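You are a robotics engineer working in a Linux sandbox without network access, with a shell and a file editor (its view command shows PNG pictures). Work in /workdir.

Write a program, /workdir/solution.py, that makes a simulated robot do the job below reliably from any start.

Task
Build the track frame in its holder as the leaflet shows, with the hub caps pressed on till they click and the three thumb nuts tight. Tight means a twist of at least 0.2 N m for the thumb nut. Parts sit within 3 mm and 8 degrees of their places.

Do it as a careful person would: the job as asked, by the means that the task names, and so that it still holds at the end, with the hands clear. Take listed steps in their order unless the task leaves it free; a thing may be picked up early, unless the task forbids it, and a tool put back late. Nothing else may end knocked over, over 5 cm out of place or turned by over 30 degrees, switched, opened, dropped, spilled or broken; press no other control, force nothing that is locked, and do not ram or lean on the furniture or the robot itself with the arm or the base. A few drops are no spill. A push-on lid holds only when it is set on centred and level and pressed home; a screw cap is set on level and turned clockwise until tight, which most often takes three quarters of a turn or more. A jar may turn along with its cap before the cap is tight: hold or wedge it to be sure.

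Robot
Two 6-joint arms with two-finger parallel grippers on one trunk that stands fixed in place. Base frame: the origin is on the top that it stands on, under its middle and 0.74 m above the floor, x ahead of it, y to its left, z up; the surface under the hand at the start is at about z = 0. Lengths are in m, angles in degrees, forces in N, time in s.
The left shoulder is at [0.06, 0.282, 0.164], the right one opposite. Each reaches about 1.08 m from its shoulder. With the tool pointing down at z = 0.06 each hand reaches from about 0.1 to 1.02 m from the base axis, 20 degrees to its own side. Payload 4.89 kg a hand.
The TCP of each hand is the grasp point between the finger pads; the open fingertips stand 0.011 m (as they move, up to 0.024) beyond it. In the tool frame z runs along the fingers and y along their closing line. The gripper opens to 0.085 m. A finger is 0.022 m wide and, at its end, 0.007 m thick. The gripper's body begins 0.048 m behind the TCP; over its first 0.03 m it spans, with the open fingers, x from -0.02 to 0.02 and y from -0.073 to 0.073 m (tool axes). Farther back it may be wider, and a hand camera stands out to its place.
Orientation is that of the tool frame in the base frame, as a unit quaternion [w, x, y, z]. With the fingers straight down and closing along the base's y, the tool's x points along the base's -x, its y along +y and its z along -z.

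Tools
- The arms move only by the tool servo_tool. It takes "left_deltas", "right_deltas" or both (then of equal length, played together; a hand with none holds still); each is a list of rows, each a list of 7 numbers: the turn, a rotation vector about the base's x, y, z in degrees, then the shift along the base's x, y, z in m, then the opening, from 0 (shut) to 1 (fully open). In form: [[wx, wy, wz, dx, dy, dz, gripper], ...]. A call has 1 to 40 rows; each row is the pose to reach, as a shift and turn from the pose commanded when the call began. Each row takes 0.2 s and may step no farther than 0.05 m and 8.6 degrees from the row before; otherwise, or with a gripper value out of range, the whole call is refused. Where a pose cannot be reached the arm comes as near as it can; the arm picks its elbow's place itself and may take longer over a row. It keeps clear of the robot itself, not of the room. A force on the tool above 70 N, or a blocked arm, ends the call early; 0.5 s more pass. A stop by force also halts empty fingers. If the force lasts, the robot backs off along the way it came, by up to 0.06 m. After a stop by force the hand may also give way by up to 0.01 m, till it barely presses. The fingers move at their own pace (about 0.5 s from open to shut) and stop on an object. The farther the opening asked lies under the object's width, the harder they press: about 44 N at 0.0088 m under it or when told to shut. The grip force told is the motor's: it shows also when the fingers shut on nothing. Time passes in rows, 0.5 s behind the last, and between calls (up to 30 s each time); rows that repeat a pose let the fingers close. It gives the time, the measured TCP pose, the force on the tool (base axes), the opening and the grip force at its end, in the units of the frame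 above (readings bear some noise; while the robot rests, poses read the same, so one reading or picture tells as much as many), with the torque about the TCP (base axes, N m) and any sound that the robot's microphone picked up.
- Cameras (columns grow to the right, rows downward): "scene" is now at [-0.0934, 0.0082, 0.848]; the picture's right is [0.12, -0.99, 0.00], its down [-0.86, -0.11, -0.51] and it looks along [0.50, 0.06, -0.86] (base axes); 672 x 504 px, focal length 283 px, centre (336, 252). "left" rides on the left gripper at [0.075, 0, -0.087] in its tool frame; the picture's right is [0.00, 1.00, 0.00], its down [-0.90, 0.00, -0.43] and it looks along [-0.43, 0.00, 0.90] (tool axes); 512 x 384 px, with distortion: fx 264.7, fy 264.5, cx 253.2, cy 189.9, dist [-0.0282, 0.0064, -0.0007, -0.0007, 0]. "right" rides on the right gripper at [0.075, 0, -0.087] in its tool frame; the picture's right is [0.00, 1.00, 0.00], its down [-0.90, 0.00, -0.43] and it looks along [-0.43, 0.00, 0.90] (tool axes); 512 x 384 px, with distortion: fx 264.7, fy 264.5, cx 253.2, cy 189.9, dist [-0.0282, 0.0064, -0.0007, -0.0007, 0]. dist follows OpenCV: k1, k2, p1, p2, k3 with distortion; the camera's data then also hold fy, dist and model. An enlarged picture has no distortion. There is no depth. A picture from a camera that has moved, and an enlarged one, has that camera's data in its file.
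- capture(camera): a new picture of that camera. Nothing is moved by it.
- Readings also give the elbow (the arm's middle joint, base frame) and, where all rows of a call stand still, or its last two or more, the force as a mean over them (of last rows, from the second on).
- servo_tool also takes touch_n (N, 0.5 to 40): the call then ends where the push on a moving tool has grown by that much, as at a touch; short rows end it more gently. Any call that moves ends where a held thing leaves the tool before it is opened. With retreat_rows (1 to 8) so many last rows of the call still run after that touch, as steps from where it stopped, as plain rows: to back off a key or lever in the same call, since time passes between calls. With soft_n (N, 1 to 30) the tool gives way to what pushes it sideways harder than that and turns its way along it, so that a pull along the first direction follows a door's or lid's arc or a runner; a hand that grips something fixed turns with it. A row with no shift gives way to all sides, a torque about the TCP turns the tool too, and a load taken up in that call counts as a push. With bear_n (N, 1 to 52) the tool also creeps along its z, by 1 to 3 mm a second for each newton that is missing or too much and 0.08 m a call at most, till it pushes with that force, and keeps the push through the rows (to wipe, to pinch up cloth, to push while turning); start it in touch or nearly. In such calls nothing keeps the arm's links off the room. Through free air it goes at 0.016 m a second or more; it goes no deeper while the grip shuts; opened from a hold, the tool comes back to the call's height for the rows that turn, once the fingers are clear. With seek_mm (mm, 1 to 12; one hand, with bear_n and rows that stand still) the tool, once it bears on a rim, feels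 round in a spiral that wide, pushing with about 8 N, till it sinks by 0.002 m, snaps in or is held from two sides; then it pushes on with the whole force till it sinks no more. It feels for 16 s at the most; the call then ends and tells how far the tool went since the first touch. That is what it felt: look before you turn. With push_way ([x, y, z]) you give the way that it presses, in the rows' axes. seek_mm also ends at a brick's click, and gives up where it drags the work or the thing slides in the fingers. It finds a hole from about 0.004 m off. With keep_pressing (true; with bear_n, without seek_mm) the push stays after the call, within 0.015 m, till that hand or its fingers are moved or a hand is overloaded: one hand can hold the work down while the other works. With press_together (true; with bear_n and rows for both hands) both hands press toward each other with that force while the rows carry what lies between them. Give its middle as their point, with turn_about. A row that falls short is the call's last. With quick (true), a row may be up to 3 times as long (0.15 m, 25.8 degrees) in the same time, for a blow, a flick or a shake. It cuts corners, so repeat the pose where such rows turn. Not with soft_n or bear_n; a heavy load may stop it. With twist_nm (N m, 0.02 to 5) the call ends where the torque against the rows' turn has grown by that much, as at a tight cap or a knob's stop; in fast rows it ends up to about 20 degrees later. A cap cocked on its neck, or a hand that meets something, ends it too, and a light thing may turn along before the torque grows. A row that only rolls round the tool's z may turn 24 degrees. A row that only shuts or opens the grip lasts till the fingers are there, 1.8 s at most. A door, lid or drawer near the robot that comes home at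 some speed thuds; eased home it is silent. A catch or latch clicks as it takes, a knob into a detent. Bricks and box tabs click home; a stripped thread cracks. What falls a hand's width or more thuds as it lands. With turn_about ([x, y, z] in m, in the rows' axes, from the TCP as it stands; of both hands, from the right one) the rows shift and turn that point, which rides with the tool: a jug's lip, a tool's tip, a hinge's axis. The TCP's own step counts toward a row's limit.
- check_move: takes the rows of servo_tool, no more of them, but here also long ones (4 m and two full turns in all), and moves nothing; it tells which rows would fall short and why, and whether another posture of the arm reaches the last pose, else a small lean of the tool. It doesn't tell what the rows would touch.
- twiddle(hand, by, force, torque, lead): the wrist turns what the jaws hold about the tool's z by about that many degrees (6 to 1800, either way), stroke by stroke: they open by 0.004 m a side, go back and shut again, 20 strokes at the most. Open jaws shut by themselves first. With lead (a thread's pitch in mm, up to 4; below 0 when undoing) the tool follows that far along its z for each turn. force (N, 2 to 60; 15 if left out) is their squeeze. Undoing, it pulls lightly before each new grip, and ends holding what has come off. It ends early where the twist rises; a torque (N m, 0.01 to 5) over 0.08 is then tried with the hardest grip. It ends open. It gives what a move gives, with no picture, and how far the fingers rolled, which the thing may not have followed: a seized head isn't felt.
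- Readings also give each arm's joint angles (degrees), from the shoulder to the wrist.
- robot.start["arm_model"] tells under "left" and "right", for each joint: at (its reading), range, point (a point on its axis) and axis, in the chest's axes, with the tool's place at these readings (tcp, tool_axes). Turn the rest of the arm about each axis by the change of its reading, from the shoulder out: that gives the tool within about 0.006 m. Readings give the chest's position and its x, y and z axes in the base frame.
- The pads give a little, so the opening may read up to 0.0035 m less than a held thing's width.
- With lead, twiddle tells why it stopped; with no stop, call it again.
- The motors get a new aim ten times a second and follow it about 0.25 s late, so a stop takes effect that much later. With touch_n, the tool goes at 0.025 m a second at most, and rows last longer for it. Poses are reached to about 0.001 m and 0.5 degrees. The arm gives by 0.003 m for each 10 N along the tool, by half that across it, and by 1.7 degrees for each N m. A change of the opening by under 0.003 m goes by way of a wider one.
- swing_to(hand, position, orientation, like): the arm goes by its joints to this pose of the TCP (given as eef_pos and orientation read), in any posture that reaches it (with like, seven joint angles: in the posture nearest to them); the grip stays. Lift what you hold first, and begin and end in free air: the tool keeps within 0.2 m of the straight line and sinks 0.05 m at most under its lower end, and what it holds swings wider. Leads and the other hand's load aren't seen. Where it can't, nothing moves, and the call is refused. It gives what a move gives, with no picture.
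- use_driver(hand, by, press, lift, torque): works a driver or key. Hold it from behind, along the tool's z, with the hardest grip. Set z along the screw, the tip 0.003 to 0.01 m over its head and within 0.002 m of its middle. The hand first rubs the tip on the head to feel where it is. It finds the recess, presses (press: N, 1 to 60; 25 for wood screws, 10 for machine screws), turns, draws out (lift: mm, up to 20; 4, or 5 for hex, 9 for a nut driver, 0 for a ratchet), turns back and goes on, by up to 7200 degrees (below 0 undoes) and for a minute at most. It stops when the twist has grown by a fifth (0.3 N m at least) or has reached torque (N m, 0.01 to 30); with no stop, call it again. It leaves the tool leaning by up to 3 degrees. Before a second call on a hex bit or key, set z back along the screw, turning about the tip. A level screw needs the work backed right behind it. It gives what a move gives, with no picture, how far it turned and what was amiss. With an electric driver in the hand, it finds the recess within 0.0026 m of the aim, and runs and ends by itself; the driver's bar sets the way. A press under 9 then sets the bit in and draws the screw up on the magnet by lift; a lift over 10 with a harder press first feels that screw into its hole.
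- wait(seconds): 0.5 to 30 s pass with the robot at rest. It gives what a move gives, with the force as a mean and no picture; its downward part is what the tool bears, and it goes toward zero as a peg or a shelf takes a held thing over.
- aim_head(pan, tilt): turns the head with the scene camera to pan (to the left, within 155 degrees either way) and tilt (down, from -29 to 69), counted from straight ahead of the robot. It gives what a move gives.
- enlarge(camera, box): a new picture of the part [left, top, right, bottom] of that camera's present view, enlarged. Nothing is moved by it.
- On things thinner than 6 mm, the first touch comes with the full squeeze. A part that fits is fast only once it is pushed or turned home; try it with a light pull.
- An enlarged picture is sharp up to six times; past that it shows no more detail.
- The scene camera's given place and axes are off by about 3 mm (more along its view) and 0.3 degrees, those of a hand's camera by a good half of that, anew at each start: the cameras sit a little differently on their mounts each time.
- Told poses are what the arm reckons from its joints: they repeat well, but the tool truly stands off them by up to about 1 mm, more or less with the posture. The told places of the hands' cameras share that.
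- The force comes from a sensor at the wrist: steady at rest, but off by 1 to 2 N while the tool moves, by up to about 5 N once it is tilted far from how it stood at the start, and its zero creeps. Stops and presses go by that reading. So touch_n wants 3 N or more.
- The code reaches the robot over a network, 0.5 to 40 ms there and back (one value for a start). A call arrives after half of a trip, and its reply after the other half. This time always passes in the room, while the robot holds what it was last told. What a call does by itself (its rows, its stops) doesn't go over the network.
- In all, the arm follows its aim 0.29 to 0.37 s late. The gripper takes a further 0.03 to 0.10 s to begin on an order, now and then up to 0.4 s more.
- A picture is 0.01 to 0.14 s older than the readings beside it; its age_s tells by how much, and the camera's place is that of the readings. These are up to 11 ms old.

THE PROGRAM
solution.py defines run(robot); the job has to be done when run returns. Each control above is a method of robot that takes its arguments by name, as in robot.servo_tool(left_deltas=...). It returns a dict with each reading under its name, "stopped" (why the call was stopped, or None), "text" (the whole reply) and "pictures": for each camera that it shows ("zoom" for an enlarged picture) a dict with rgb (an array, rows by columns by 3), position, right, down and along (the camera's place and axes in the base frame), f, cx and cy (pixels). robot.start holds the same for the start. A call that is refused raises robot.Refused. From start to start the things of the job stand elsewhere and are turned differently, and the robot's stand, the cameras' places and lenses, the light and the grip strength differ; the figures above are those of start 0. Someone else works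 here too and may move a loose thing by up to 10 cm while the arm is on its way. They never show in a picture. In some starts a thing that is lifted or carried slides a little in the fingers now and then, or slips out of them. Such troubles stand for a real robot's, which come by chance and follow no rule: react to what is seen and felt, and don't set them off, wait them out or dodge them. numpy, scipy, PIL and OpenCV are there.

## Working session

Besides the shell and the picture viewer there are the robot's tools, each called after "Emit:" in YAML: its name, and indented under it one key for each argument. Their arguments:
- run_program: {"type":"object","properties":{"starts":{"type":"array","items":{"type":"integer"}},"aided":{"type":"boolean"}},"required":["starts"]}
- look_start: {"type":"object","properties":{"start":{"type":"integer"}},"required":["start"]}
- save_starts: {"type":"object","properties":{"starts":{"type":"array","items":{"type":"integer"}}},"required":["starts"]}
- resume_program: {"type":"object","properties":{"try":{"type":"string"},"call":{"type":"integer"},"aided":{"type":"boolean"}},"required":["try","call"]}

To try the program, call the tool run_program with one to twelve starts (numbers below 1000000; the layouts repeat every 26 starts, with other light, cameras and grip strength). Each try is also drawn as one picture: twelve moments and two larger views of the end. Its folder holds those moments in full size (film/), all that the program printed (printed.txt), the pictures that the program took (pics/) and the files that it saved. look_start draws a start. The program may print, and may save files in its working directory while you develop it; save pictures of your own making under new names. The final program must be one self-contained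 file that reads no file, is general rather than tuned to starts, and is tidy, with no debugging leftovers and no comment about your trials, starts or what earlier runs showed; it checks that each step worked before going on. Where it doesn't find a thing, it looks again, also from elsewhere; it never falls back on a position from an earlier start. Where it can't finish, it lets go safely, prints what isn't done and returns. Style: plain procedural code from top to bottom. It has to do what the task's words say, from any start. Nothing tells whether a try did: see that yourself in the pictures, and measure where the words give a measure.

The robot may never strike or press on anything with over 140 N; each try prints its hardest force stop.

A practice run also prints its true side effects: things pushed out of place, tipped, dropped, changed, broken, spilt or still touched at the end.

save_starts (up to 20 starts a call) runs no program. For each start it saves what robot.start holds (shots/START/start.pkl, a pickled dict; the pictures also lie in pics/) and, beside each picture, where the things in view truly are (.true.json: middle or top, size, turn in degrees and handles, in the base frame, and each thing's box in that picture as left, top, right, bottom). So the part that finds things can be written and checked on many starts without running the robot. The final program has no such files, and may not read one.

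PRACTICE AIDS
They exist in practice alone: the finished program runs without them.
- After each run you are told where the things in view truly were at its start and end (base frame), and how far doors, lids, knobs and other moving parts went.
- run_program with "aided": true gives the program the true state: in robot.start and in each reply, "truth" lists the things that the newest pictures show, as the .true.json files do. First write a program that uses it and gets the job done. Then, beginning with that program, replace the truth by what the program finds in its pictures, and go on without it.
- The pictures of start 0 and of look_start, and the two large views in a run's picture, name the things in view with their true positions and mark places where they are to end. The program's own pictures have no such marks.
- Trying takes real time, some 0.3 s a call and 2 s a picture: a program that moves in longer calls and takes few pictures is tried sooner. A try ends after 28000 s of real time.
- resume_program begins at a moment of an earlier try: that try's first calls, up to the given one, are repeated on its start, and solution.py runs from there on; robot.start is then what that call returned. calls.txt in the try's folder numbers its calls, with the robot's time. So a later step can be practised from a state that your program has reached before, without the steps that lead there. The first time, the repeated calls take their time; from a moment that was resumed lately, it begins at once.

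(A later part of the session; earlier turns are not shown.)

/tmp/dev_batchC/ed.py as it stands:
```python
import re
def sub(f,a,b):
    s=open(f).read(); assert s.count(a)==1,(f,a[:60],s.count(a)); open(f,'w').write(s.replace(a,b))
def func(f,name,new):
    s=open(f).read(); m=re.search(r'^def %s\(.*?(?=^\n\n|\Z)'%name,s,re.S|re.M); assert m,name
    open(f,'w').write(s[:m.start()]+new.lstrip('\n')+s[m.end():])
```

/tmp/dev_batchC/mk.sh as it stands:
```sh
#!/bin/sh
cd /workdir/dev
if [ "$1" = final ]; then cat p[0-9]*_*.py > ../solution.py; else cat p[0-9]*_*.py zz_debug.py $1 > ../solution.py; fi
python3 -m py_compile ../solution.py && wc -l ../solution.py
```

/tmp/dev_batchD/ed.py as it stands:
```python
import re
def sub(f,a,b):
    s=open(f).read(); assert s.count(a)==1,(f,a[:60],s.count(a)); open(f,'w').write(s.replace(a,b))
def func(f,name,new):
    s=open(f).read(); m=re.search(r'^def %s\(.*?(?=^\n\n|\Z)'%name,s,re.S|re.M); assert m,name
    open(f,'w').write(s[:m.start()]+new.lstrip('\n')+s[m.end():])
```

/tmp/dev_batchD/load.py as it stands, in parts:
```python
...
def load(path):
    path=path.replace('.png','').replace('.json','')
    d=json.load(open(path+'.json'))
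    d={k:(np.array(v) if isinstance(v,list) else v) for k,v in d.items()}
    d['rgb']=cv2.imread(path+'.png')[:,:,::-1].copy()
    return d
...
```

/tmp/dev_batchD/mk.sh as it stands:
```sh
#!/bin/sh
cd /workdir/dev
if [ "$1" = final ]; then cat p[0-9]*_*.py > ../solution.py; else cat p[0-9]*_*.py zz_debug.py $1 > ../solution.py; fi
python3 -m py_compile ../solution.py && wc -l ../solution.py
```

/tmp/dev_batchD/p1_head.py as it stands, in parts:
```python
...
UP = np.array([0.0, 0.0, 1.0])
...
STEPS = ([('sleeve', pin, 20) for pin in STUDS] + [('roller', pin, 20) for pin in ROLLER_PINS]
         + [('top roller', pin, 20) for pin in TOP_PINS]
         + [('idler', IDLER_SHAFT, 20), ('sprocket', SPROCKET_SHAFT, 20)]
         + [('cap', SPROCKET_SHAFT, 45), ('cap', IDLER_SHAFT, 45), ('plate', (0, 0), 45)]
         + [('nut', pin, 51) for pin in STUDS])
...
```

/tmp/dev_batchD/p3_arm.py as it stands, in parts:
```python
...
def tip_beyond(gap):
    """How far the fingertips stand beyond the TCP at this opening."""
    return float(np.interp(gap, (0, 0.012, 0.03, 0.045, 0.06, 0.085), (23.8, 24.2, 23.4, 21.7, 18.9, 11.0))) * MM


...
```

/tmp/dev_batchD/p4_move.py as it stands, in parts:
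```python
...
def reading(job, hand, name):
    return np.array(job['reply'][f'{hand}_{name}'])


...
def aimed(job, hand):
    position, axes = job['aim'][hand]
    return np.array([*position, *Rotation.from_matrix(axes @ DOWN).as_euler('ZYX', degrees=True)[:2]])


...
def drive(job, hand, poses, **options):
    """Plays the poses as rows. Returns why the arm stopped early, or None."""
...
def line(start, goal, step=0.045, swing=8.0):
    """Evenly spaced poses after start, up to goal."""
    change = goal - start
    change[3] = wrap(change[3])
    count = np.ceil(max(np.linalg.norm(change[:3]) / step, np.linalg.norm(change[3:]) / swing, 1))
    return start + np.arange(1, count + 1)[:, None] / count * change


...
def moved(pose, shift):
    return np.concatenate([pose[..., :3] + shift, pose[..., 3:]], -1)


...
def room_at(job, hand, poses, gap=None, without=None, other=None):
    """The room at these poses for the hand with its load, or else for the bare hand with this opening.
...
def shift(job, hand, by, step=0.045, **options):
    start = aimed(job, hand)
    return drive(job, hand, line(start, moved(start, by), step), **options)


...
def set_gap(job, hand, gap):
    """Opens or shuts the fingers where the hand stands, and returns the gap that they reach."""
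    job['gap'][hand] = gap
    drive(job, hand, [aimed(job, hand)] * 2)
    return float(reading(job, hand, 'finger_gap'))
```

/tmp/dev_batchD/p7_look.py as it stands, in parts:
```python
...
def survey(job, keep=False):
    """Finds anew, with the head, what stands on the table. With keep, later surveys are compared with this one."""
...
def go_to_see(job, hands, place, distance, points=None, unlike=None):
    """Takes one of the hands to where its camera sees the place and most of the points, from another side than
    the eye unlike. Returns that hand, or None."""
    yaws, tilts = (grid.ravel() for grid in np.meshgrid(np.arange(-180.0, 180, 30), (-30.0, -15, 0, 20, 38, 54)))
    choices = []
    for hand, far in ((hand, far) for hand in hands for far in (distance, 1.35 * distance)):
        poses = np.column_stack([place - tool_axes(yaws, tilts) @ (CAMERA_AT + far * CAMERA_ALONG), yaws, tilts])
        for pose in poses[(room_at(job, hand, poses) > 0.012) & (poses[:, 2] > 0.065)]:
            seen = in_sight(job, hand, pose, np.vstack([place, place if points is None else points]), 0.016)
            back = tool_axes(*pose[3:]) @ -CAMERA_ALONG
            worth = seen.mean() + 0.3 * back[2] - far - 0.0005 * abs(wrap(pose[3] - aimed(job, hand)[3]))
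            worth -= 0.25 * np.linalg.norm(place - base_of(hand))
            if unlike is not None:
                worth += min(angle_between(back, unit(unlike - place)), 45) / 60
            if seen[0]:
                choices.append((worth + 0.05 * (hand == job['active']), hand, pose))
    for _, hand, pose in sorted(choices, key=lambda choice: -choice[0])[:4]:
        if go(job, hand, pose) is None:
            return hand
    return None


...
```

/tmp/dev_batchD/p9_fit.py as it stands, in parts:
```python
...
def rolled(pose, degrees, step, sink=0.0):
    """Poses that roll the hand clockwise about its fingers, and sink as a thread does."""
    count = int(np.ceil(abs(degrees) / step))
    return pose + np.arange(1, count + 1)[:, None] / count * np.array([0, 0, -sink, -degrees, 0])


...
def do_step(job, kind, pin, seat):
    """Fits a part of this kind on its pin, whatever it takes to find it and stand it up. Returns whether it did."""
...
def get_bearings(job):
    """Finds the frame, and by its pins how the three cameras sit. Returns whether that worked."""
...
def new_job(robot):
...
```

```bash
cd /workdir/dev; cat lg.sh; cat p1_head.py
```

```text
#!/bin/sh
# lg.sh RUN FROM TO [width]: log lines between two call numbers
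awk -v a=$2 -v b=$3 '{n=substr($0,index($0,"#")+1)+0} n>=a&&n<=b' /workdir/runs/$1/log.txt | sed 's/np.float64//g; s/stopped in row/stop/; s/([a-z]* hand): //' | cut -c1-${4:-200}
"""Build the track frame in its holder, step by step as the leaflet shows."""
from itertools import islice, product

import cv2
import numpy as np
from scipy.spatial.transform import Rotation

MM = 0.001
UP = np.array([0.0, 0.0, 1.0])
SIDE = {'left': 1, 'right': -1}
OTHER = {'left': 'right', 'right': 'left'}
DOWN = np.diag([-1.0, 1.0, -1.0])

# The kit, in mm. The frame's own x points to its far side and its y to the idler; heights count from the table.
STUDS = [(10, -95), (10, 0), (10, 95)]
ROLLER_PINS = [(-20, y) for y in (-88, -44, 0, 44, 88)]
TOP_PINS = [(20, -48), (20, 48)]
IDLER_SHAFT, SPROCKET_SHAFT = (0, 152), (0, -152)
PIN_TOPS = {**dict.fromkeys(STUDS, 60), **dict.fromkeys(ROLLER_PINS + TOP_PINS, 50),
            IDLER_SHAFT: 51.5, SPROCKET_SHAFT: 51.5}

# The leaflet's steps in their order: the part, the pin that it goes on and the height of its foot there.
STEPS = ([('sleeve', pin, 20) for pin in STUDS] + [('roller', pin, 20) for pin in ROLLER_PINS]
         + [('top roller', pin, 20) for pin in TOP_PINS]
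         + [('idler', IDLER_SHAFT, 20), ('sprocket', SPROCKET_SHAFT, 20)]
         + [('cap', SPROCKET_SHAFT, 45), ('cap', IDLER_SHAFT, 45), ('plate', (0, 0), 45)]
         + [('nut', pin, 51) for pin in STUDS])

# A shape is told in its own axes, from its foot. Its edges are 'rings' (z, radius) round its z, 'marks'
# (x, y, z, radius), straight 'lines' and the 'sides' (z0, radius, z1, radius) of round walls; 'solid' lists
# (z0, z1, inner radius, outer radius). 'grip' is its width between the pads, 'tip' the fingertips' height on it
# and 'bulk' the height of the middle of its widest wall.
HEXAGON = [(6.1 * np.cos(k * np.pi / 3), 6.1 * np.sin(k * np.pi / 3)) for k in range(7)]
PARTS = {
    'sleeve': dict(height=25, radius=6, grip=12, tip=13, either_way=True,
                   solid=[(0.4, 24.6, 3.3, 6)], sides=[(0, 6, 25, 6)],
                   rings=[(24.6, 6), (25, 4.1), (24.2, 3.3), (0.4, 6), (0, 4.1), (0.8, 3.3)]),
    'roller': dict(height=24, radius=13, grip=26, tip=11, either_way=True,
                   solid=[(0.5, 2.5, 3.3, 13), (2.5, 21.5, 3.3, 11), (21.5, 23.5, 3.3, 13)], sides=[(4, 11, 20, 11)],
                   rings=[(23.5, 13), (24, 4.2), (23.2, 3.3), (0.5, 13), (0, 4.2), (0.8, 3.3)]),
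    'top roller': dict(height=24, radius=9, grip=18, tip=11, either_way=True,
                       solid=[(0.5, 3, 3.3, 9), (3, 21, 3.3, 8), (21, 23.5, 3.3, 9)], sides=[(4, 8, 20, 8)],
                       rings=[(23.5, 9), (24, 4.1), (23.2, 3.3), (0.5, 9), (0, 4.1), (0.8, 3.3)]),
    'idler': dict(height=24, radius=29, grip=58, tip=5, either_way=True,
                  solid=[(0, 24, 23, 26), (4, 20, 5.3, 26), (8.5, 15.5, 5.3, 29), (0, 24, 5.3, 9)],
                  sides=[(0, 26, 8.5, 26), (15.5, 26, 24, 26), (8.5, 29, 15.5, 29)],
                  rings=[(24, 26), (24, 22.5), (23.2, 5.3), (24, 9), (15.5, 29), (8.5, 29),
                         (0, 26), (0, 22.5), (0.8, 5.3), (0, 9)]),
    'sprocket': dict(height=24, radius=28.5, grip=56, tip=5, either_way=True,
                     solid=[(0.3, 23.7, 5.5, 21), (8, 16, 5.5, 25)], sides=[(17, 21, 24, 21), (0, 21, 7, 21)],
                     rings=[(23.7, 21), (0.3, 21)]),
    'cap': dict(height=15, radius=10, grip=20, tip=3, either_way=False, bulk=6,
                solid=[(0.7, 12, 3, 10), (9, 12, 0, 10), (12, 13.3, 0, 7.8), (13.3, 14.5, 0, 5)],
                sides=[(0, 10, 12, 10), (12, 10, 13.8, 7.2), (13.8, 7.2, 15, 4.2)],
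                rings=[(12, 10), (0.7, 10), (0, 3.7)]),
    'nut': dict(height=14, radius=13, grip=25.8, tip=3, either_way=False, bulk=9,
                solid=[(0.2, 4.4, 3.2, 6.5), (4.4, 13.6, 3.2, 12.7)], sides=[(4, 12.8, 14, 12.8), (0, 6.5, 4, 6.5)],
                rings=[(13.6, 12.7), (14, 4.0), (4.4, 12.7), (0.2, 6.5), (0, 3.8)]),
    'plate': dict(height=6, size=(58, 224, 6), grip=58, tip=-4, either_way=False, spacing=4,
                  marks=[(x, y, 6, 3.15) for x, y in STUDS] + [(x, y, 6, 3.5) for x, y in ROLLER_PINS + TOP_PINS],
                  lines=[((-29, -110, 6), (-29, 110, 6)), ((29, -60, 6), (29, 60, 6))]),
}
HEX_BORE = dict(PARTS['sprocket'], spacing=0.4,
                lines=[((*a, z), (*b, z)) for z in (0, 24) for a, b in zip(HEXAGON, HEXAGON[1:])])
NUT_HUB = dict(PARTS['nut'], rings=[(0.2, 6.5)], sides=[])
PINS = dict(height=0,
            marks=[(x, y, top - drop, r) for (x, y), top in PIN_TOPS.items() for drop, r in ((0, 2.1), (0.9, 3))])
PIN = dict(height=0, rings=[(0, 2.1), (-0.9, 3)], sides=[(-6, 3, -1, 3)])


# ---------------------------------------------------------------- small geometry

def unit(v):
    v = np.asarray(v, float)
    return v / np.linalg.norm(v, axis=-1, keepdims=True)


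def turn(axis, degrees):
    return Rotation.from_rotvec(np.radians(degrees) * np.asarray(axis, float)).as_matrix()


def rotvec(R):
    return Rotation.from_matrix(R).as_rotvec(degrees=True)


def heading(degrees):
    return np.array([np.cos(np.radians(degrees)), np.sin(np.radians(degrees)), 0.0])


def wrap(degrees, period=360.0):
    return (degrees + period / 2) % period - period / 2


def angle_between(a, b):
    return np.degrees(np.arccos(np.clip(np.dot(a, b), -1, 1)))


def axes_along(axis):
    """Some axes whose z is this axis."""
    first = unit(np.cross(axis, (1.0, 0, 0) if abs(axis[0]) < 0.8 else (0, 1.0, 0)))
    return np.column_stack([first, np.cross(axis, first), axis])


def yaw_of(axes):
    return np.degrees(np.arctan2(axes[1, 0], axes[0, 0]))


def tool_axes(yaw, tilt):
    """Fingers down, leant by tilt about their closing line; at yaw 0 the camera is on the robot's side."""
    return Rotation.from_euler('ZY', np.stack([yaw, tilt], -1), degrees=True).as_matrix() @ DOWN


def box_between(low, high):
    """A box is (middle, axes, half sizes); this one is given by two corners in mm."""
    low, high = np.array(low, float) * MM, np.array(high, float) * MM
    return (low + high) / 2, np.eye(3), np.abs(high - low) / 2


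def placed(box, origin, axes):
    return origin + axes @ box[0], axes @ box[1], box[2]
```

```bash
cd /workdir/dev; grep -n "bears_twist\|screw_down" ../runs/026_start16/log.txt | cut -c1-100; n=$(grep -n "screw_down" ../runs/026_start16/log.txt | sed -n 2p | cut -d: -f1); tail -n +$n ../runs/026_start16/log.txt | grep "drive\|bears" | sed 's/np.float64//g' | cut -c1-190 | tail -42; cat t_nut.py
```

```text
253: 853.0 #551 bears_twist True pace1 force23 
256: 874.5 #563 screw_down True 
352:1333.5 #805 bears_twist False pace1 force22 
356:1363.1 #820 bears_twist True pace3 force22 
359:1382.7 #832 screw_down True 
391:1626.3 #947 bears_twist False pace1 force23 
395:1665.2 #962 bears_twist False pace3 force23 
399:1707.9 #977 bears_twist False pace7 force23 
403:1756.3 #992 bears_twist False pace7 force22 
406:1781.2 #1004 screw_down False 
1391.3 #839 drive r {'touch_n': 7} [510.3, -430.0, 26.5] F[0.4, -0.5, 0.4] M[0.07, 0.09, 0.0] g41.7 yaw-120  
1407.6 #849 drive r {'touch_n': 8} [365.6, 144.7, 83.6] F[-1.0, -0.8, 1.1] M[0.05, 0.01, 0.01] g26.1 foot[10.4, 94.7, 56.7] stopped in row 6 (right hand): the force on the tool changed by as
1415.7 #850 drive r {'twist_nm': 0.15} [365.6, 144.4, 82.7] F[0.4, -0.7, 0.2] M[0.06, 0.08, 0.03] g26.1 foot[10.6, 95.1, 55.8]  
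1427.7 #857 drive r {} [365.7, 145.0, 75.9] F[-2.8, 1.8, 1.2] M[0.05, 0.1, 0.03] g25.5 yaw-100  
1437.7 #862 drive r {} [365.4, 144.5, 75.9] F[-0.2, -1.0, 0.5] M[0.09, 0.04, 0.03] g25.5 yaw-99  
1447.5 #867 drive r {} [365.8, 144.8, 75.6] F[0.2, -0.5, 0.9] M[0.04, 0.07, 0.03] g25.5 yaw-100  
1457.3 #872 drive r {} [365.7, 144.6, 75.4] F[0.2, -0.3, 0.0] M[0.09, 0.01, 0.03] g25.5 yaw-100  
1468.0 #877 drive r {} [365.5, 144.6, 75.5] F[0.2, -0.2, 0.1] M[0.08, 0.04, -0.03] g26.1 yaw-100  
1478.8 #882 drive r {} [365.8, 144.9, 75.9] F[-2.4, 2.2, 0.9] M[0.06, 0.12, 0.02] g25.5 yaw-100  
1489.0 #887 drive r {} [365.8, 144.6, 75.3] F[-2.3, 0.8, 0.7] M[0.09, 0.09, 0.13] g25.5 yaw-100  
1499.7 #892 drive r {} [365.7, 144.2, 75.6] F[-2.0, -0.1, -0.3] M[0.15, 0.03, 0.04] g26.1 yaw-100  
1511.3 #897 drive r {} [365.8, 144.3, 75.5] F[1.7, 0.4, -0.3] M[0.03, 0.21, 0.08] g26.1 yaw-100  
1522.9 #902 drive r {} [365.5, 144.2, 75.3] F[-2.0, 0.9, 0.1] M[0.08, 0.05, 0.05] g26.1 yaw-100  
1534.5 #907 drive r {} [365.4, 144.2, 75.5] F[0.1, -2.1, 0.0] M[0.09, 0.15, 0.09] g26.1 yaw-100  
1545.5 #912 drive r {} [365.7, 144.4, 76.7] F[-1.0, -0.8, 1.1] M[0.03, 0.13, 0.14] g26.1 yaw-100  
1556.2 #917 drive r {} [365.7, 144.4, 75.4] F[-2.0, 0.7, 0.3] M[0.02, 0.04, 0.07] g26.1 yaw-100  
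1566.9 #922 drive r {} [365.7, 144.3, 75.5] F[1.0, -0.8, 0.5] M[0.12, 0.16, 0.19] g26.1 yaw-100  
1576.8 #927 drive r {} [365.9, 144.7, 75.6] F[0.6, 1.8, -0.2] M[0.06, 0.14, 0.15] g26.1 yaw-100  
1586.6 #932 drive r {} [365.7, 144.9, 75.5] F[1.2, 2.4, 0.0] M[0.05, 0.14, 0.18] g26.1 yaw-100  
1597.5 #937 drive r {} [365.5, 144.2, 75.8] F[0.8, -1.0, -0.5] M[0.13, 0.14, 0.09] g26.1 yaw-100  
1608.3 #942 drive r {} [365.7, 144.2, 75.6] F[-2.2, -0.6, -0.9] M[0.02, 0.15, 0.18] g26.1 yaw-100  
1626.3 #947 drive r {'twist_nm': (0.25)} [366.1, 144.4, 76.5] F[0.0, -0.7, 1.2] M[0.02, 0.1, 0.09] g25.5 yaw159  
1626.3 #947 bears_twist False pace1 force23 
1634.0 #952 drive r {} [365.7, 144.1, 75.6] F[0.5, -0.3, 0.0] M[0.05, 0.17, 0.15] g26.1 yaw-100  
1644.9 #957 drive r {} [365.8, 144.9, 75.7] F[1.4, 1.3, 0.1] M[0.1, 0.1, 0.09] g26.1 yaw-100  
1665.2 #962 drive r {'twist_nm': (0.255)} [365.7, 144.5, 75.6] F[0.5, -0.7, 0.3] M[0.06, 0.15, 0.15] g26.1 yaw79  
1665.2 #962 bears_twist False pace3 force23 
1674.0 #967 drive r {} [365.7, 144.3, 75.5] F[0.6, -0.6, 0.1] M[0.06, 0.21, 0.15] g25.5 yaw-100  
1684.7 #972 drive r {} [365.7, 144.4, 75.9] F[1.2, -0.7, -0.4] M[0.09, 0.28, 0.09] g25.5 yaw-100  
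1707.9 #977 drive r {'twist_nm': (0.14500000000000002)} [365.7, 144.3, 75.3] F[1.7, -0.1, -0.8] M[0.17, 0.18, 0.1] g25.5 yaw-81  
1707.9 #977 bears_twist False pace7 force23 
1719.5 #982 drive r {} [365.7, 144.1, 75.6] F[0.2, 0.6, -0.5] M[-0.05, 0.02, 0.07] g25.5 yaw-100  
1731.1 #987 drive r {} [365.6, 144.4, 75.8] F[0.6, -1.1, -0.3] M[0.08, 0.21, 0.05] g25.5 yaw-100  
1756.3 #992 drive r {'twist_nm': (0.24)} [365.8, 144.8, 75.5] F[1.2, 0.3, -3.9] M[0.14, 0.14, 0.11] g25.5 yaw-81  
1756.3 #992 bears_twist False pace7 force22 
1767.9 #997 drive r {} [365.7, 144.4, 75.7] F[0.4, 0.1, -0.1] M[-0.08, 0.13, 0.09] g25.5 yaw-100  
1778.6 #1002 drive r {} [365.6, 144.4, 75.6] F[0.0, -0.7, 0.0] M[0.05, 0.14, 0.14] g25.5 yaw-100  
import pickle,glob,sys,numpy as np
for run in sorted(glob.glob('/workdir/runs/%s*'%(sys.argv[1] if len(sys.argv)>1 else '019'))):
    try: s,rec=pickle.load(open(run+'/rec.pkl','rb'))
    except Exception as e: continue
    cur=None;out=[]
    for i,(n,k,q) in enumerate(rec):
        if n!='servo_tool': continue
        h='left' if 'left_deltas' in k else 'right'
        rows=k[h+'_deltas']
        if k.get('twist_nm')==0.15 and len(rows)==37: cur=dict(h=h,M=[],F=[],G=[],idle=[],z=[],pos=q[h+'_eef_pos'],Mx=[]); out.append(cur)
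        elif cur and len(rows)==13 and rows[0][6]==0 and h==cur['h'] and abs(rows[-1][2])>290:
            cur['M'].append(q[h+'_moment'][2]); cur['F'].append(q[h+'_force']); cur['G'].append(q[h+'_finger_force']); cur['z'].append(q[h+'_eef_pos'][2])
        elif cur and len(rows)>=13 and abs(rows[0][6]-.4)<.01: cur['idle'].append(q[h+'_moment'][2])
    for c in out:
        M=np.array(c['M'])-np.mean(c['idle'] or [0]); t=M>0.08
        if t.any(): print(run[-12:],c['h'][0],np.round(c['pos'][:2],2),'grip%.1f'%np.mean(c['G']),'z%.1f'%(1e3*np.mean(np.array(c['z'])[t])),'F',np.array(c['F'])[t].mean(0).round(1),np.round(M[t],2).tolist())
```

```bash
cd /workdir/dev; cat t_tight.py; echo ----; ls -d ../runs/021*; cat ../runs/021_start28/printed.txt | head -30 | cut -c1-220; tail -5 ../runs/021_start28/calls.txt | cut -c1-200; grep -h "finger_force\|force2[0-9]" ../runs/026_start*/log.txt | head -3; for r in ../runs/026_start*; do echo $r $(grep bears_twist $r/log.txt | awk '{print $4,$5,$6}' | tr '\n' ';'); done
```

```text
import pickle,glob,sys,numpy as np
from scipy.spatial.transform import Rotation as Ro
def yaw(r,h):
    w,x,y,z=r[h+'_orientation']; m=Ro.from_quat([x,y,z,w]).as_matrix(); return np.degrees(np.arctan2(m[1,0],m[0,0]))
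for d in sorted(glob.glob('/workdir/runs/%s*'%sys.argv[1])):
    s,rec=pickle.load(open(d+'/rec.pkl','rb')); out=[]
    for i,(n,k,r) in enumerate(rec):
        if n=='servo_tool' and k.get('twist_nm')==0.22:
            h='left' if 'left_deltas' in k else 'right'; b=rec[i-1][2]
            idle=rec[i-2][2][h+'_moment'][2]; last=next(q[2] for q in rec[i-1::-1] if q[0]=='servo_tool' and len(q[1].get(h+'_deltas',[]))==13 and q[1][h+'_deltas'][0][6]==0)
            out.append('g%.0f idle%.2f str%.2f pre%.2f post%.2f turn%.1f %s'%(b[h+'_finger_force'],idle,last[h+'_moment'][2],b[h+'_moment'][2],r[h+'_moment'][2],(yaw(b,h)-yaw(r,h)+180)%360-180,(r['stopped'] or 'none')[15:17]))
    print(d[-2:],' | '.join(out))
print(r.keys()); print(rec[[i for i,(n,k,r) in enumerate(rec) if k.get('twist_nm')==0.22][0]][2]['text'][:900])
----
../runs/021_start0
../runs/021_start28
../runs/021_start6
../runs/021_start8
failed ('plate', (0, 0), 45)
269 350.5 s enlarge
270 350.5 s enlarge
271 350.5 s enlarge
272 350.6 s enlarge
273 350.6 s enlarge
 853.0 #551 bears_twist True pace1 force23 
1333.5 #805 bears_twist False pace1 force22 
1363.1 #820 bears_twist True pace3 force22 
../runs/026_start16 True pace1 force23;False pace1 force22;True pace3 force22;False pace1 force23;False pace3 force23;False pace7 force23;False pace7 force22;
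../runs/026_start28 True pace1 force22;False pace1 force22;False pace3 force22;False pace7 force21;True pace7 force22;True pace1 force22;
../runs/026_start61 True pace1 force21;True pace1 force21;True pace1 force20;
../runs/026_start64 True pace1 force33;True pace1 force33;True pace1 force32;
../runs/026_start68 True pace1 force21;True pace1 force21;True pace1 force21;
../runs/026_start70 True pace1 force40;True pace1 force41;True pace1 force40;
../runs/026_start71 True pace1 force22;True pace1 force21;False pace1 force22;True pace3 force22;
../runs/026_start73 True pace1 force23;True pace1 force23;True pace1 force22;
../runs/026_start75 False pace1 force23;True pace3 force23;True pace1 force23;False pace1 force23;True pace3 force23;
../runs/026_start76 True pace1 force21;True pace1 force21;
../runs/026_start78 True pace1 force42;True pace1 force42;True pace1 force42;
../runs/026_start79 True pace1 force37;True pace1 force38;True pace1 force38;
```

```bash
cd /workdir/dev; cat p3_arm.py | sed -n 1,143p
```

```text
# ---------------------------------------------------------------- the robot's shape
# A pose is (x, y, z, yaw, tilt) of the TCP. A link is (one end, the other end, radius).

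UPPER_ARM, FOREARM, SHOULDER_Z, WRIST_ASIDE, WRIST_AHEAD, WRIST_TO_TCP = 0.425, 0.392, 0.164, 0.1337, 0.1, 0.242
FULL_GAP = 0.085
HEAD_POST = [box_between((-50, -50, 0), (50, 50, 60)), box_between((-40, -40, 60), (40, 40, 110)),
             box_between((-90, -28, 110), (70, 28, 150)), box_between((-40, -18, 150), (15, 18, 330)),
             box_between((-90, -18, 330), (-10, 18, 560))]


def base_of(hand):
    return np.array([0.06, 0.42 * SIDE[hand], 0.0])


def tip_beyond(gap):
    """How far the fingertips stand beyond the TCP at this opening."""
    return float(np.interp(gap, (0, 0.012, 0.03, 0.045, 0.06, 0.085), (23.8, 24.2, 23.4, 21.7, 18.9, 11.0))) * MM


def finger_boxes(gap):
    tip, half = tip_beyond(gap) / MM, gap / 2 / MM
    return [box_between((-width, sign * (half + inner), tip - high), (width, sign * (half + outer), tip - low))
            for width, inner, outer, low, high in ((11, 0, 7, 0, 38), (11, 7, 14, 7, 40), (19, 2, 31, 37, 60))
            for sign in (-1, 1)]


def palm_boxes():
    return [box_between((-20, -73, -100), (20, 73, -35)), box_between((-55, -42, -150), (38, 42, -78)),
            box_between((38, -16, -122), (98, 16, -82))]


def surface_points(box, spacing):
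    middle, axes, half = box
    grid = np.stack(np.meshgrid(*[np.linspace(-h, h, int(np.ceil(2 * h / spacing)) + 1)
                                  for h in half]), -1).reshape(-1, 3)
    return middle + grid[(np.abs(grid) > half - 1e-9).any(1)] @ axes.T


def tool_points(gap):
    """Points on the gripper in its own frame, and the room that each needs."""
    groups = [surface_points(box, spacing) for box, spacing
              in zip(finger_boxes(gap) + palm_boxes(), (0.0075, 0.0075, 0.011, 0.011, 0.02, 0.02, 0.034, 0.047, 0.032))]
    room = np.repeat(np.array((0, 0, 0, 0, 2, 2, 5, 6, 6)) * MM, [len(g) for g in groups])
    return np.vstack(groups), room


def posture(hand, poses):
    """The arm's links, its heading, its last joint's angle and whether it reaches, for each of the poses."""
    side, base = SIDE[hand], base_of(hand)
    axes = tool_axes(poses[:, 3], poses[:, 4])
    wrist = poses[:, :3] - WRIST_TO_TCP * axes[:, :, 2]
    out = wrist - base
    ahead = np.sqrt(np.maximum(out[:, 0] ** 2 + out[:, 1] ** 2 - WRIST_ASIDE ** 2, 1e-6))
    facing = np.arctan2(out[:, 1], out[:, 0]) + side * np.arctan2(WRIST_ASIDE, ahead)
    forward = np.stack([np.cos(facing), np.sin(facing), 0 * facing], 1)
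    inward = side * np.cross(forward, UP)
    spur = side * unit(np.cross(inward, axes[:, :, 2]))
    knee = wrist - WRIST_AHEAD * spur
    far, high = ((knee - base) * forward).sum(1), knee[:, 2] - SHOULDER_Z
    span = np.hypot(far, high)
    bend = np.arccos(np.clip((span ** 2 - UPPER_ARM ** 2 - FOREARM ** 2) / (2 * UPPER_ARM * FOREARM), -1, 1))
    lean = np.arctan2(far, high) - np.arctan2(FOREARM * np.sin(bend), UPPER_ARM + FOREARM * np.cos(bend))
    shoulder = base + SHOULDER_Z * UP + 0 * forward
    elbow = shoulder + UPPER_ARM * (np.sin(lean)[:, None] * forward + np.cos(lean)[:, None] * UP)
    roll = np.degrees(np.arctan2((spur * axes[:, :, 1]).sum(1), -(spur * axes[:, :, 0]).sum(1)))
    links = [(base + 0 * forward, shoulder, 0.064), (shoulder, shoulder + 0.15 * inward, 0.064),
             (shoulder + 0.138 * inward, elbow + 0.138 * inward, 0.052), (elbow, elbow + 0.15 * inward, 0.064),
             (elbow, knee - 0.127 * inward, 0.046), (knee - 0.15 * inward, knee, 0.044),
             (knee - 0.02 * spur, wrist, 0.044), (wrist - 0.02 * axes[:, :, 2], wrist + 0.09 * axes[:, :, 2], 0.044)]
    reaches = ((ahead > 0.09) & (np.abs(facing) < np.radians(150)) & (np.abs(roll) < 168) & (lean > np.radians(-60))
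               & (bend > np.radians(20)) & (bend < np.radians(157.5)) & (np.abs((inward * axes[:, :, 2]).sum(1)) < 0.9))
    return dict(links=links, axes=axes, facing=np.degrees(facing), roll=roll, reaches=reaches)


def wrist_turn(hand, start, poses):
    """How far the last joint turns from start to each of the poses; it cannot turn through its end stop."""
    rolls = posture(hand, np.vstack([start, poses]))['roll']
    return np.abs(rolls[1:] - rolls[0])


def link_balls(links, count=7):
    """Balls along the links: their middles for each pose, and their radii."""
    shares = np.linspace(0, 1, count)[:, None]
    middles = np.concatenate([a[:, None] + shares * (b - a)[:, None] for a, b, _ in links], 1)
    return middles, np.repeat([radius for _, _, radius in links], count)


def from_link(points, link):
    a, b, radius = link
    run, offset = (b - a)[:, None], points - a[:, None]
    share = np.clip((offset * run).sum(-1) / (run * run).sum(-1), 0, 1)
    return np.linalg.norm(offset - share[..., None] * run, axis=-1) - radius


def from_solid(points, solid):
    """The distance of points from a box, or from a drum (middle, axis, (radius, half height))."""
    middle, axes, half = solid
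    local = (points - middle) @ axes
    if len(half) == 2:
        local = np.stack([np.sqrt(np.maximum(((points - middle) ** 2).sum(-1) - local ** 2, 0)), local], -1)
    beyond = np.abs(local) - half
    return np.linalg.norm(np.maximum(beyond, 0), axis=-1) + np.minimum(beyond.max(-1), 0)


def drum(foot, radius, height):
    return np.asarray(foot, float) + UP * height / 2, UP, np.array([radius, height / 2])


def free_room(hand, poses, gap, solids, others, load=None):
    """For each pose the least room (m, at most 0.02) that arm, hand and load have; below 0 they would hit.

    others are the other arm's links; load holds points of the carried part in the tool's frame.
    """
    reaches = posture(hand, poses)['reaches']
    if not reaches.all():
        room = np.full(len(poses), -1.0)
        if reaches.any():
            room[reaches] = free_room(hand, poses[reaches], gap, solids, others, load)
        return room
    arm = posture(hand, poses)
    points, need = tool_points(gap)
    if load is not None:
        points, need = np.vstack([points, load]), np.concatenate([need, np.zeros(len(load))])
    tool = poses[:, None, :3] + points @ arm['axes'].transpose(0, 2, 1)
    balls, radii = link_balls(arm['links'][2:])
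    points, need = np.concatenate([tool, balls], 1), np.concatenate([need, radii + 0.012])
    room = np.minimum(0.02, (balls[..., 2] - radii).min(1) - 0.012)
    room = np.minimum(room, (tool[..., 2] - need[:tool.shape[1]]).min(1) * 10)
    near = np.concatenate([tool, balls[:, -21:]], 1)
    near_need = np.concatenate([need[:tool.shape[1]] + 0.016, radii[-21:] + 0.012])
    for link in arm['links'][:3]:
        room = np.minimum(room, (from_link(near, link) - near_need).min(1))
    room = np.minimum(room, from_link(tool[:, ::3], arm['links'][4]).min(1) - 0.02)
    for link in others:
        room = np.minimum(room, (from_link(points[:, ::2], link) - need[::2]).min(1) - 0.025)
    low, high = (points - need[:, None]).min(1), (points + need[:, None]).max(1)
    for solid in solids:
        size = np.linalg.norm(solid[2]) + 0.02
        close = (room > -0.01) & (solid[0] > low - size).all(1) & (solid[0] < high + size).all(1)
        if close.any():
            room[close] = np.minimum(room[close], (from_solid(points[close], solid) - need).min(1))
    return room
```

```bash
cd /workdir/dev; python3 - <<'E'
import pickle
s,rec=pickle.load(open('../runs/021_start0/rec.pkl','rb'))
for n,k,q in rec[::-1]:
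    if q.get('truth') and n=='capture':
        print(n,k,[t for t in q['truth'] if 'nut' in str(t)][:2]); break
print([ (n,list(q['pictures'])) for n,k,q in rec[300:306]], rec[300][2].get('truth'))
E
sed -n '/development only/,$p' ../runs/021_start0/solution.py | tail -n 52 | cut -c1-220; cut -c1-200 ../runs/021_start8/printed.txt | head -20; grep -n "plate\|touch_n': 14" ../runs/021_start28/log.txt | tail -8 | cut -c1-220
```

```text
capture {'camera': 'right'} [{'name': 'thumb nut', 'centre': [0.366, 0.145, 0.058], 'size': [0.026, 0.026, 0.014], 'yaw': -128.0, 'tilt': 0, 'foot_top_z': [0.051, 0.065]}, {'name': 'thumb nut', 'centre': [0.365, 0.05, 0.058], 'size': [0.026, 0.026, 0.014], 'yaw': -2.0, 'tilt': 0, 'foot_top_z': [0.051, 0.065]}]
[('servo_tool', []), ('servo_tool', []), ('servo_tool', []), ('capture', ['right']), ('servo_tool', []), ('servo_tool', [])] [{'name': 'black track roller', 'centre': [0.511, 0.226, 0.012], 'size': [0.026, 0.026, 0.024], 'yaw': -131.0, 'tilt': 0, 'foot_top_z': [0.0, 0.024]}, {'name': 'black track roller', 'centre': [0.411, 0.298, 0.012], 'size': [0.026, 0.026, 0.024], 'yaw': -173.0, 'tilt': 0, 'foot_top_z': [0.0, 0.024]}, {'name': 'black track roller', 'centre': [0.345, 0.522, 0.012], 'size': [0.026, 0.026, 0.024], 'yaw': 50.0, 'tilt': 0, 'foot_top_z': [0.0, 0.024]}, {'name': 'black track roller', 'centre': [0.659, 0.226, 0.012], 'size': [0.026, 0.026, 0.024], 'yaw': -81.0, 'tilt': 0, 'foot_top_z': [0.0, 0.024]}, {'name': 'black track roller', 'centre': [0.534, 0.469, 0.012], 'size': [0.026, 0.026, 0.024], 'yaw': -179.0, 'tilt': 0, 'foot_top_z': [0.0, 0.024]}, {'name': 'yellow top roller', 'centre': [0.276, 0.176, 0.012], 'size': [0.018, 0.018, 0.024], 'yaw': -157.0, 'tilt': 0, 'foot_top_z': [0.0, 0.024]}, {'name': 'yellow top roller',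 'centre': [0.182, 0.165, 0.012], 'size': [0.018, 0.018, 0.024], 'yaw': 25.0, 'tilt': 0, 'foot_top_z': [0.0, 0.024]}, {'name': 'idler wheel', 'centre': [0.234, 0.274, 0.012], 'size': [0.058, 0.058, 0.024], 'yaw': -142.0, 'tilt': 0, 'foot_top_z': [0.0, 0.024]}, {'name': 'red sprocket', 'centre': [0.217, 0.082, 0.012], 'size': [0.057, 0.056, 0.024], 'yaw': 156.0, 'tilt': 0, 'foot_top_z': [0.0, 0.024]}, {'name': 'spacer sleeve', 'centre': [0.365, 0.05, 0.032], 'size': [0.012, 0.012, 0.025], 'yaw': 42.0, 'tilt': 0, 'foot_top_z': [0.02, 0.045]}, {'name': 'spacer sleeve', 'centre': [0.366, 0.144, 0.032], 'size': [0.012, 0.012, 0.025], 'yaw': 9.0, 'tilt': 0, 'foot_top_z': [0.02, 0.045]}, {'name': 'outer plate', 'centre': [0.355, 0.05, 0.048], 'size': [0.224, 0.058, 0.006], 'yaw': -90.0, 'tilt': 0, 'foot_top_z': [0.045, 0.051]}, {'name': 'thumb nut', 'centre': [0.503, -0.141, 0.007], 'size': [0.026, 0.026, 0.014], 'yaw': -118.0, 'tilt': 0, 'foot_top_z': [0.0, 0.014]}, {'name': 'thumb nut', 'centre': [0.365, 0.05, 0.058], 'size': [0.026, 0.026, 0.014], 'yaw': 7.0, 'tilt': 0, 'foot_top_z': [0.051, 0.065]}, {'name': 'thumb nut', 'centre': [0.364, -0.045, 0.058], 'size': [0.026, 0.026, 0.014], 'yaw': 159.0, 'tilt': 0, 'foot_top_z': [0.051, 0.065]}, {'name': 'hub cap', 'centre': [0.259, -0.448, 0.008], 'size': [0.02, 0.02, 0.015], 'yaw': -44.0, 'tilt': 0, 'foot_top_z': [0.0, 0.015]}]
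    try: _run(_Robot(robot))
    except Exception:
        _say(traceback.format_exc()); print(traceback.format_exc()[-600:])
    finally:
        s=dict(robot.start); pickle.dump((s,_REC),open('rec.pkl','wb')); pickle.dump(_JOBS,open('jobs.pkl','wb'))

_N=[0]
def screw_down(job, hand):
    robot=job['robot']; h=hand
    nut, foot, yaw = job['load'][hand], foot_now(job, hand), aimed(job, hand)[3]
    strong=reading(job,h,'finger_force')>35
    first = standing_at(nut, foot, yaw - np.linspace(8, 296, 37))
    drive(job, hand, moved(first, -UP * np.linspace(0.0003, 0.0012, 37)[:, None]), twist_nm=0.15)
    start = np.array([*foot_now(job, hand)[:2], NUT_RESTS * MM + tip_beyond(nut['gap']), yaw, 0])
    let_go(job, hand, 0.008, 0.0)
    def ny():
        t=robot.capture(camera=h).get('truth',[]); r=[x['yaw'] for x in t if 'nut' in x['name'] and np.hypot(*(x['centre'][:2]-start[:2]))<.02]
        return int(r[0]) if r else 999
    def M(): return '%.2f'%reading(job,h,'moment')[2]
    n=_N[0]; _N[0]+=1
    weak=0.0214 if strong else 0
    out=[]; last=ny(); after=0
    for k in range(22):
        wind_back(job,h,start); set_gap(job,h,weak); g=reading(job,h,'finger_force')
        slow=strong and n==2 and k>=6
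        drive(job,h,rolled(aimed(job,h),*((150,4) if slow else (299,23,0.0008))))
        y=ny()
        if after or abs(wrap(last-y-(150 if slow else 299)))>25: after+=1; out.append('%d/%s'%(y,M()))
        last=y
        if after>=((3,9,3)[n] if strong else 3): break
    print('nut',n,h[0],'g%.0f'%g,'k%d'%k,' '.join(out))
    def probe(thr,step,rows,at=start):
        wind_back(job,h,at); set_gap(job,h,0); m=M()
        r=drive(job,h,rolled(aimed(job,h),step*rows-1e-6,step),twist_nm=thr)
        return '%.2f(%s):r%s,%s,%d'%(thr,m,r[15:17].strip() if r else '-',M(),ny())
    if strong:
        print('  ',' '.join(probe(t,0.3,40) for t in (0.2,0.24,0.28,0.32,0.36)))
    else:
        z=(52.5,57,61)[n]
        at=moved(start,UP*(z-57)*MM)
        print('  z',z,' '.join(probe(t,1,30,at) for t in (0.19,0.21,0.23,0.25)))
        z=(61,52.5,57)[n]
        at=moved(start,UP*(z-57)*MM)
        print('  z',z,' '.join(probe(t,1,30,at) for t in (0.19,0.21,0.23,0.25)))
    set_gap(job, hand, 0.036)
    drive(job, hand, np.vstack([line(aimed(job, hand), backed(aimed(job, hand), 0.05), 0.02), backed(aimed(job, hand), 0.05)]))
    return 1
def _run(robot):
    job=new_job(robot)
    get_bearings(job); survey(job,keep=True)
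    for step in STEPS[:3]+STEPS[-4:]:
        if not do_step(job,*step): print('failed',step); break
nut 0 l g23 k8 -160/0.16 -164/0.16 -166/0.19
  z 52.5 0.19(0.00):r3,-0.25,-165 0.21(0.00):r3,-0.24,-165 0.23(0.03):r11,-0.01,-166 0.25(-0.01):r26,-0.01,-167
  z 61 0.19(0.01):r14,-0.15,-167 0.21(0.00):r15,-0.18,-167 0.23(0.01):r16,-0.15,-167 0.25(0.06):r-,0.06,-168
nut 1 r g22 k8 -18/0.13 -21/0.18 -23/0.21
  z 57 0.19(0.02):r6,-0.17,-23 0.21(0.04):r-,0.17,-24 0.23(0.07):r-,0.16,-25 0.25(0.05):r-,0.14,-26
  z 52.5 0.19(-0.05):r3,-0.17,-26 0.21(-0.02):r3,-0.19,-26 0.23(-0.07):r11,-0.15,-26 0.25(0.01):r3,-0.23,-26
nut 2 r g23 k8 147/0.18 144/0.18 143/0.13
  z 61 0.19(0.03):r-,0.18,141 0.21(0.02):r17,-0.16,141 0.23(-0.03):r18,-0.14,140 0.25(-0.01):r-,0.19,140
  z 57 0.19(0.03):r-,0.16,139 0.21(0.04):r-,0.17,138 0.23(0.02):r-,0.16,138 0.25(0.03):r-,0.14,137
162: 331.8 #248 pick_up plate None None 
163: 338.3 #257 update_parts n39 missing['roller', 'idler', 'nut', 'plate'] unsure ['top roller[232.2, -79.3, 9.0][0.26, 0.97, 0.0]?', 'cap[400.7, 194.0, 7.5]?', 'cap[450.9, 197.1, 7.5]?', 'roller[569.0, -216.0, 12.0]?',
164: 338.3 #257 survey missing['roller', 'idler', 'nut', 'plate'] sprocket[18.5, -277.4, 11.9] nut[243.1, -225.3, 7.0] roller[408.0, 559.0, 12.0] roller[275.0, 339.0, 12.0] roller[453.0, 322.0, 12.0] roller[484.0, 477.0,
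165: 344.4 #265 update_parts n40 missing['roller', 'idler', 'nut', 'plate'] unsure ['top roller[232.2, -79.3, 9.0][0.26, 0.97, 0.0]?', 'cap[400.7, 194.0, 7.5]?', 'cap[450.9, 197.1, 7.5]?', 'roller[569.0, -216.0, 12.0]?',
166: 344.4 #265 survey missing['roller', 'idler', 'nut', 'plate'] sprocket[18.5, -277.4, 11.9] nut[243.1, -225.3, 7.0] roller[408.0, 559.0, 12.0] roller[275.0, 339.0, 12.0] roller[453.0, 322.0, 12.0] roller[484.0, 477.0,
167: 350.4 #273 update_parts n40 missing['roller', 'idler', 'nut', 'plate'] unsure ['top roller[232.2, -79.3, 9.0][0.26, 0.97, 0.0]?', 'cap[400.7, 194.0, 7.5]?', 'cap[450.9, 197.1, 7.5]?', 'roller[569.0, -216.0, 12.0]?',
168: 350.4 #273 survey missing['roller', 'idler', 'nut', 'plate'] sprocket[18.5, -277.4, 11.9] nut[243.1, -225.3, 7.0] roller[408.0, 559.0, 12.0] roller[275.0, 339.0, 12.0] roller[453.0, 322.0, 12.0] roller[484.0, 477.0,
169: 350.4 #273 do_step ('plate', (0, 0), 45) False ================ cpu58.2
```

```bash
cd /workdir/dev; python3 - <<'E'
from ed import *
sub('p7_look.py','''    the eye unlike. Returns that hand, or None."""
''','''    the eye unlike. Returns that hand, or None."""
    for hand in hands:
        if not job['load'][hand] and job['gap'][hand] < 0.025:
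            if room_at(job, hand, aimed(job, hand)[None], 0.04)[0] > 0.005:
                set_gap(job, hand, 0.04)
''')
E
cat > x_press.py <<'E'

_N=[0]; _sd=screw_down
def screw_down(job, hand):
    robot=job['robot']; h=hand; yaw=aimed(job,h)[3]
    r=_sd(job,h); xy=aimed(job,h)[:2]
    def ny():
        t=robot.capture(camera=h).get('truth',[]); r=[x['yaw'] for x in t if 'nut' in x['name'] and np.hypot(*(x['centre'][:2]-xy))<.02]
        return int(r[0]) if r else 999
    def M(): return '%.2f'%reading(job,h,'moment')[2]
    n=_N[0]; _N[0]+=1; gap=(0.0,0.010,0.014)[n]; y0=ny()
    back=(yaw-aimed(job,h)[3])%360
    if 5<back<340: drive(job,h,rolled(aimed(job,h),-back,23))
    g=set_gap(job,h,gap); gf=reading(job,h,'finger_force'); idle=M()
    pose=np.array([*xy,0.065+tip_beyond(gap),yaw,0])
    drive(job,h,line(aimed(job,h),moved(pose,UP*0.005),0.02))
    drive(job,h,line(aimed(job,h),moved(pose,-UP*0.003),0.002),touch_n=5)
    out=[]
    try:
        if n<2:
            for force in (10,20,30,40,50):
                drive(job,h,[aimed(job,h)]*4,bear_n=force,keep_pressing=True); m=M()
                s=drive(job,h,rolled(aimed(job,h),40,2),bear_n=force,keep_pressing=True)
                out.append('%d:F%.0f %s>%s y%d g%.0f%s'%(force,reading(job,h,'force')[2],m,M(),ny(),1e3*reading(job,h,'finger_gap'),' S' if s else ''))
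        else:
            for thr in (0.16,0.2,0.24,0.28,0.32):
                drive(job,h,[aimed(job,h)]*4,bear_n=45,keep_pressing=True); m=M()
                s=drive(job,h,rolled(aimed(job,h),30,1),bear_n=45,twist_nm=thr)
                out.append('%.2f:F%.0f %s>%s y%d r%s'%(thr,reading(job,h,'force')[2],m,M(),ny(),s[15:17] if s else '-'))
                shift(job,h,UP*0.016,0.004); drive(job,h,line(aimed(job,h),np.array([*xy,pose[2]-0.003,aimed(job,h)[3],0]),0.002),touch_n=5)
    except robot.Refused as e: out.append('REFUSED '+str(e)[:150])
    print('nut',n,h[0],r,'gap%.0f gf%.0f'%(g*1e3,gf),'y',y0,'idle',idle,' | '.join(out),job['sounds'])
    drive(job,h,line(aimed(job,h),moved(pose,UP*0.05)*(1,1,1,0,0)+(0,0,0,aimed(job,h)[3],0),0.01))
    set_gap(job,h,0.036)
    return r
def _run(robot):
    job=new_job(robot)
    get_bearings(job); survey(job,keep=True)
    for step in STEPS[:3]+STEPS[-4:]:
        if not do_step(job,*step): print('failed',step); break
        if step[0]=='plate': survey(job,keep=True)
E
./mk.sh x_press.py
```

```text
2144 ../solution.py
```

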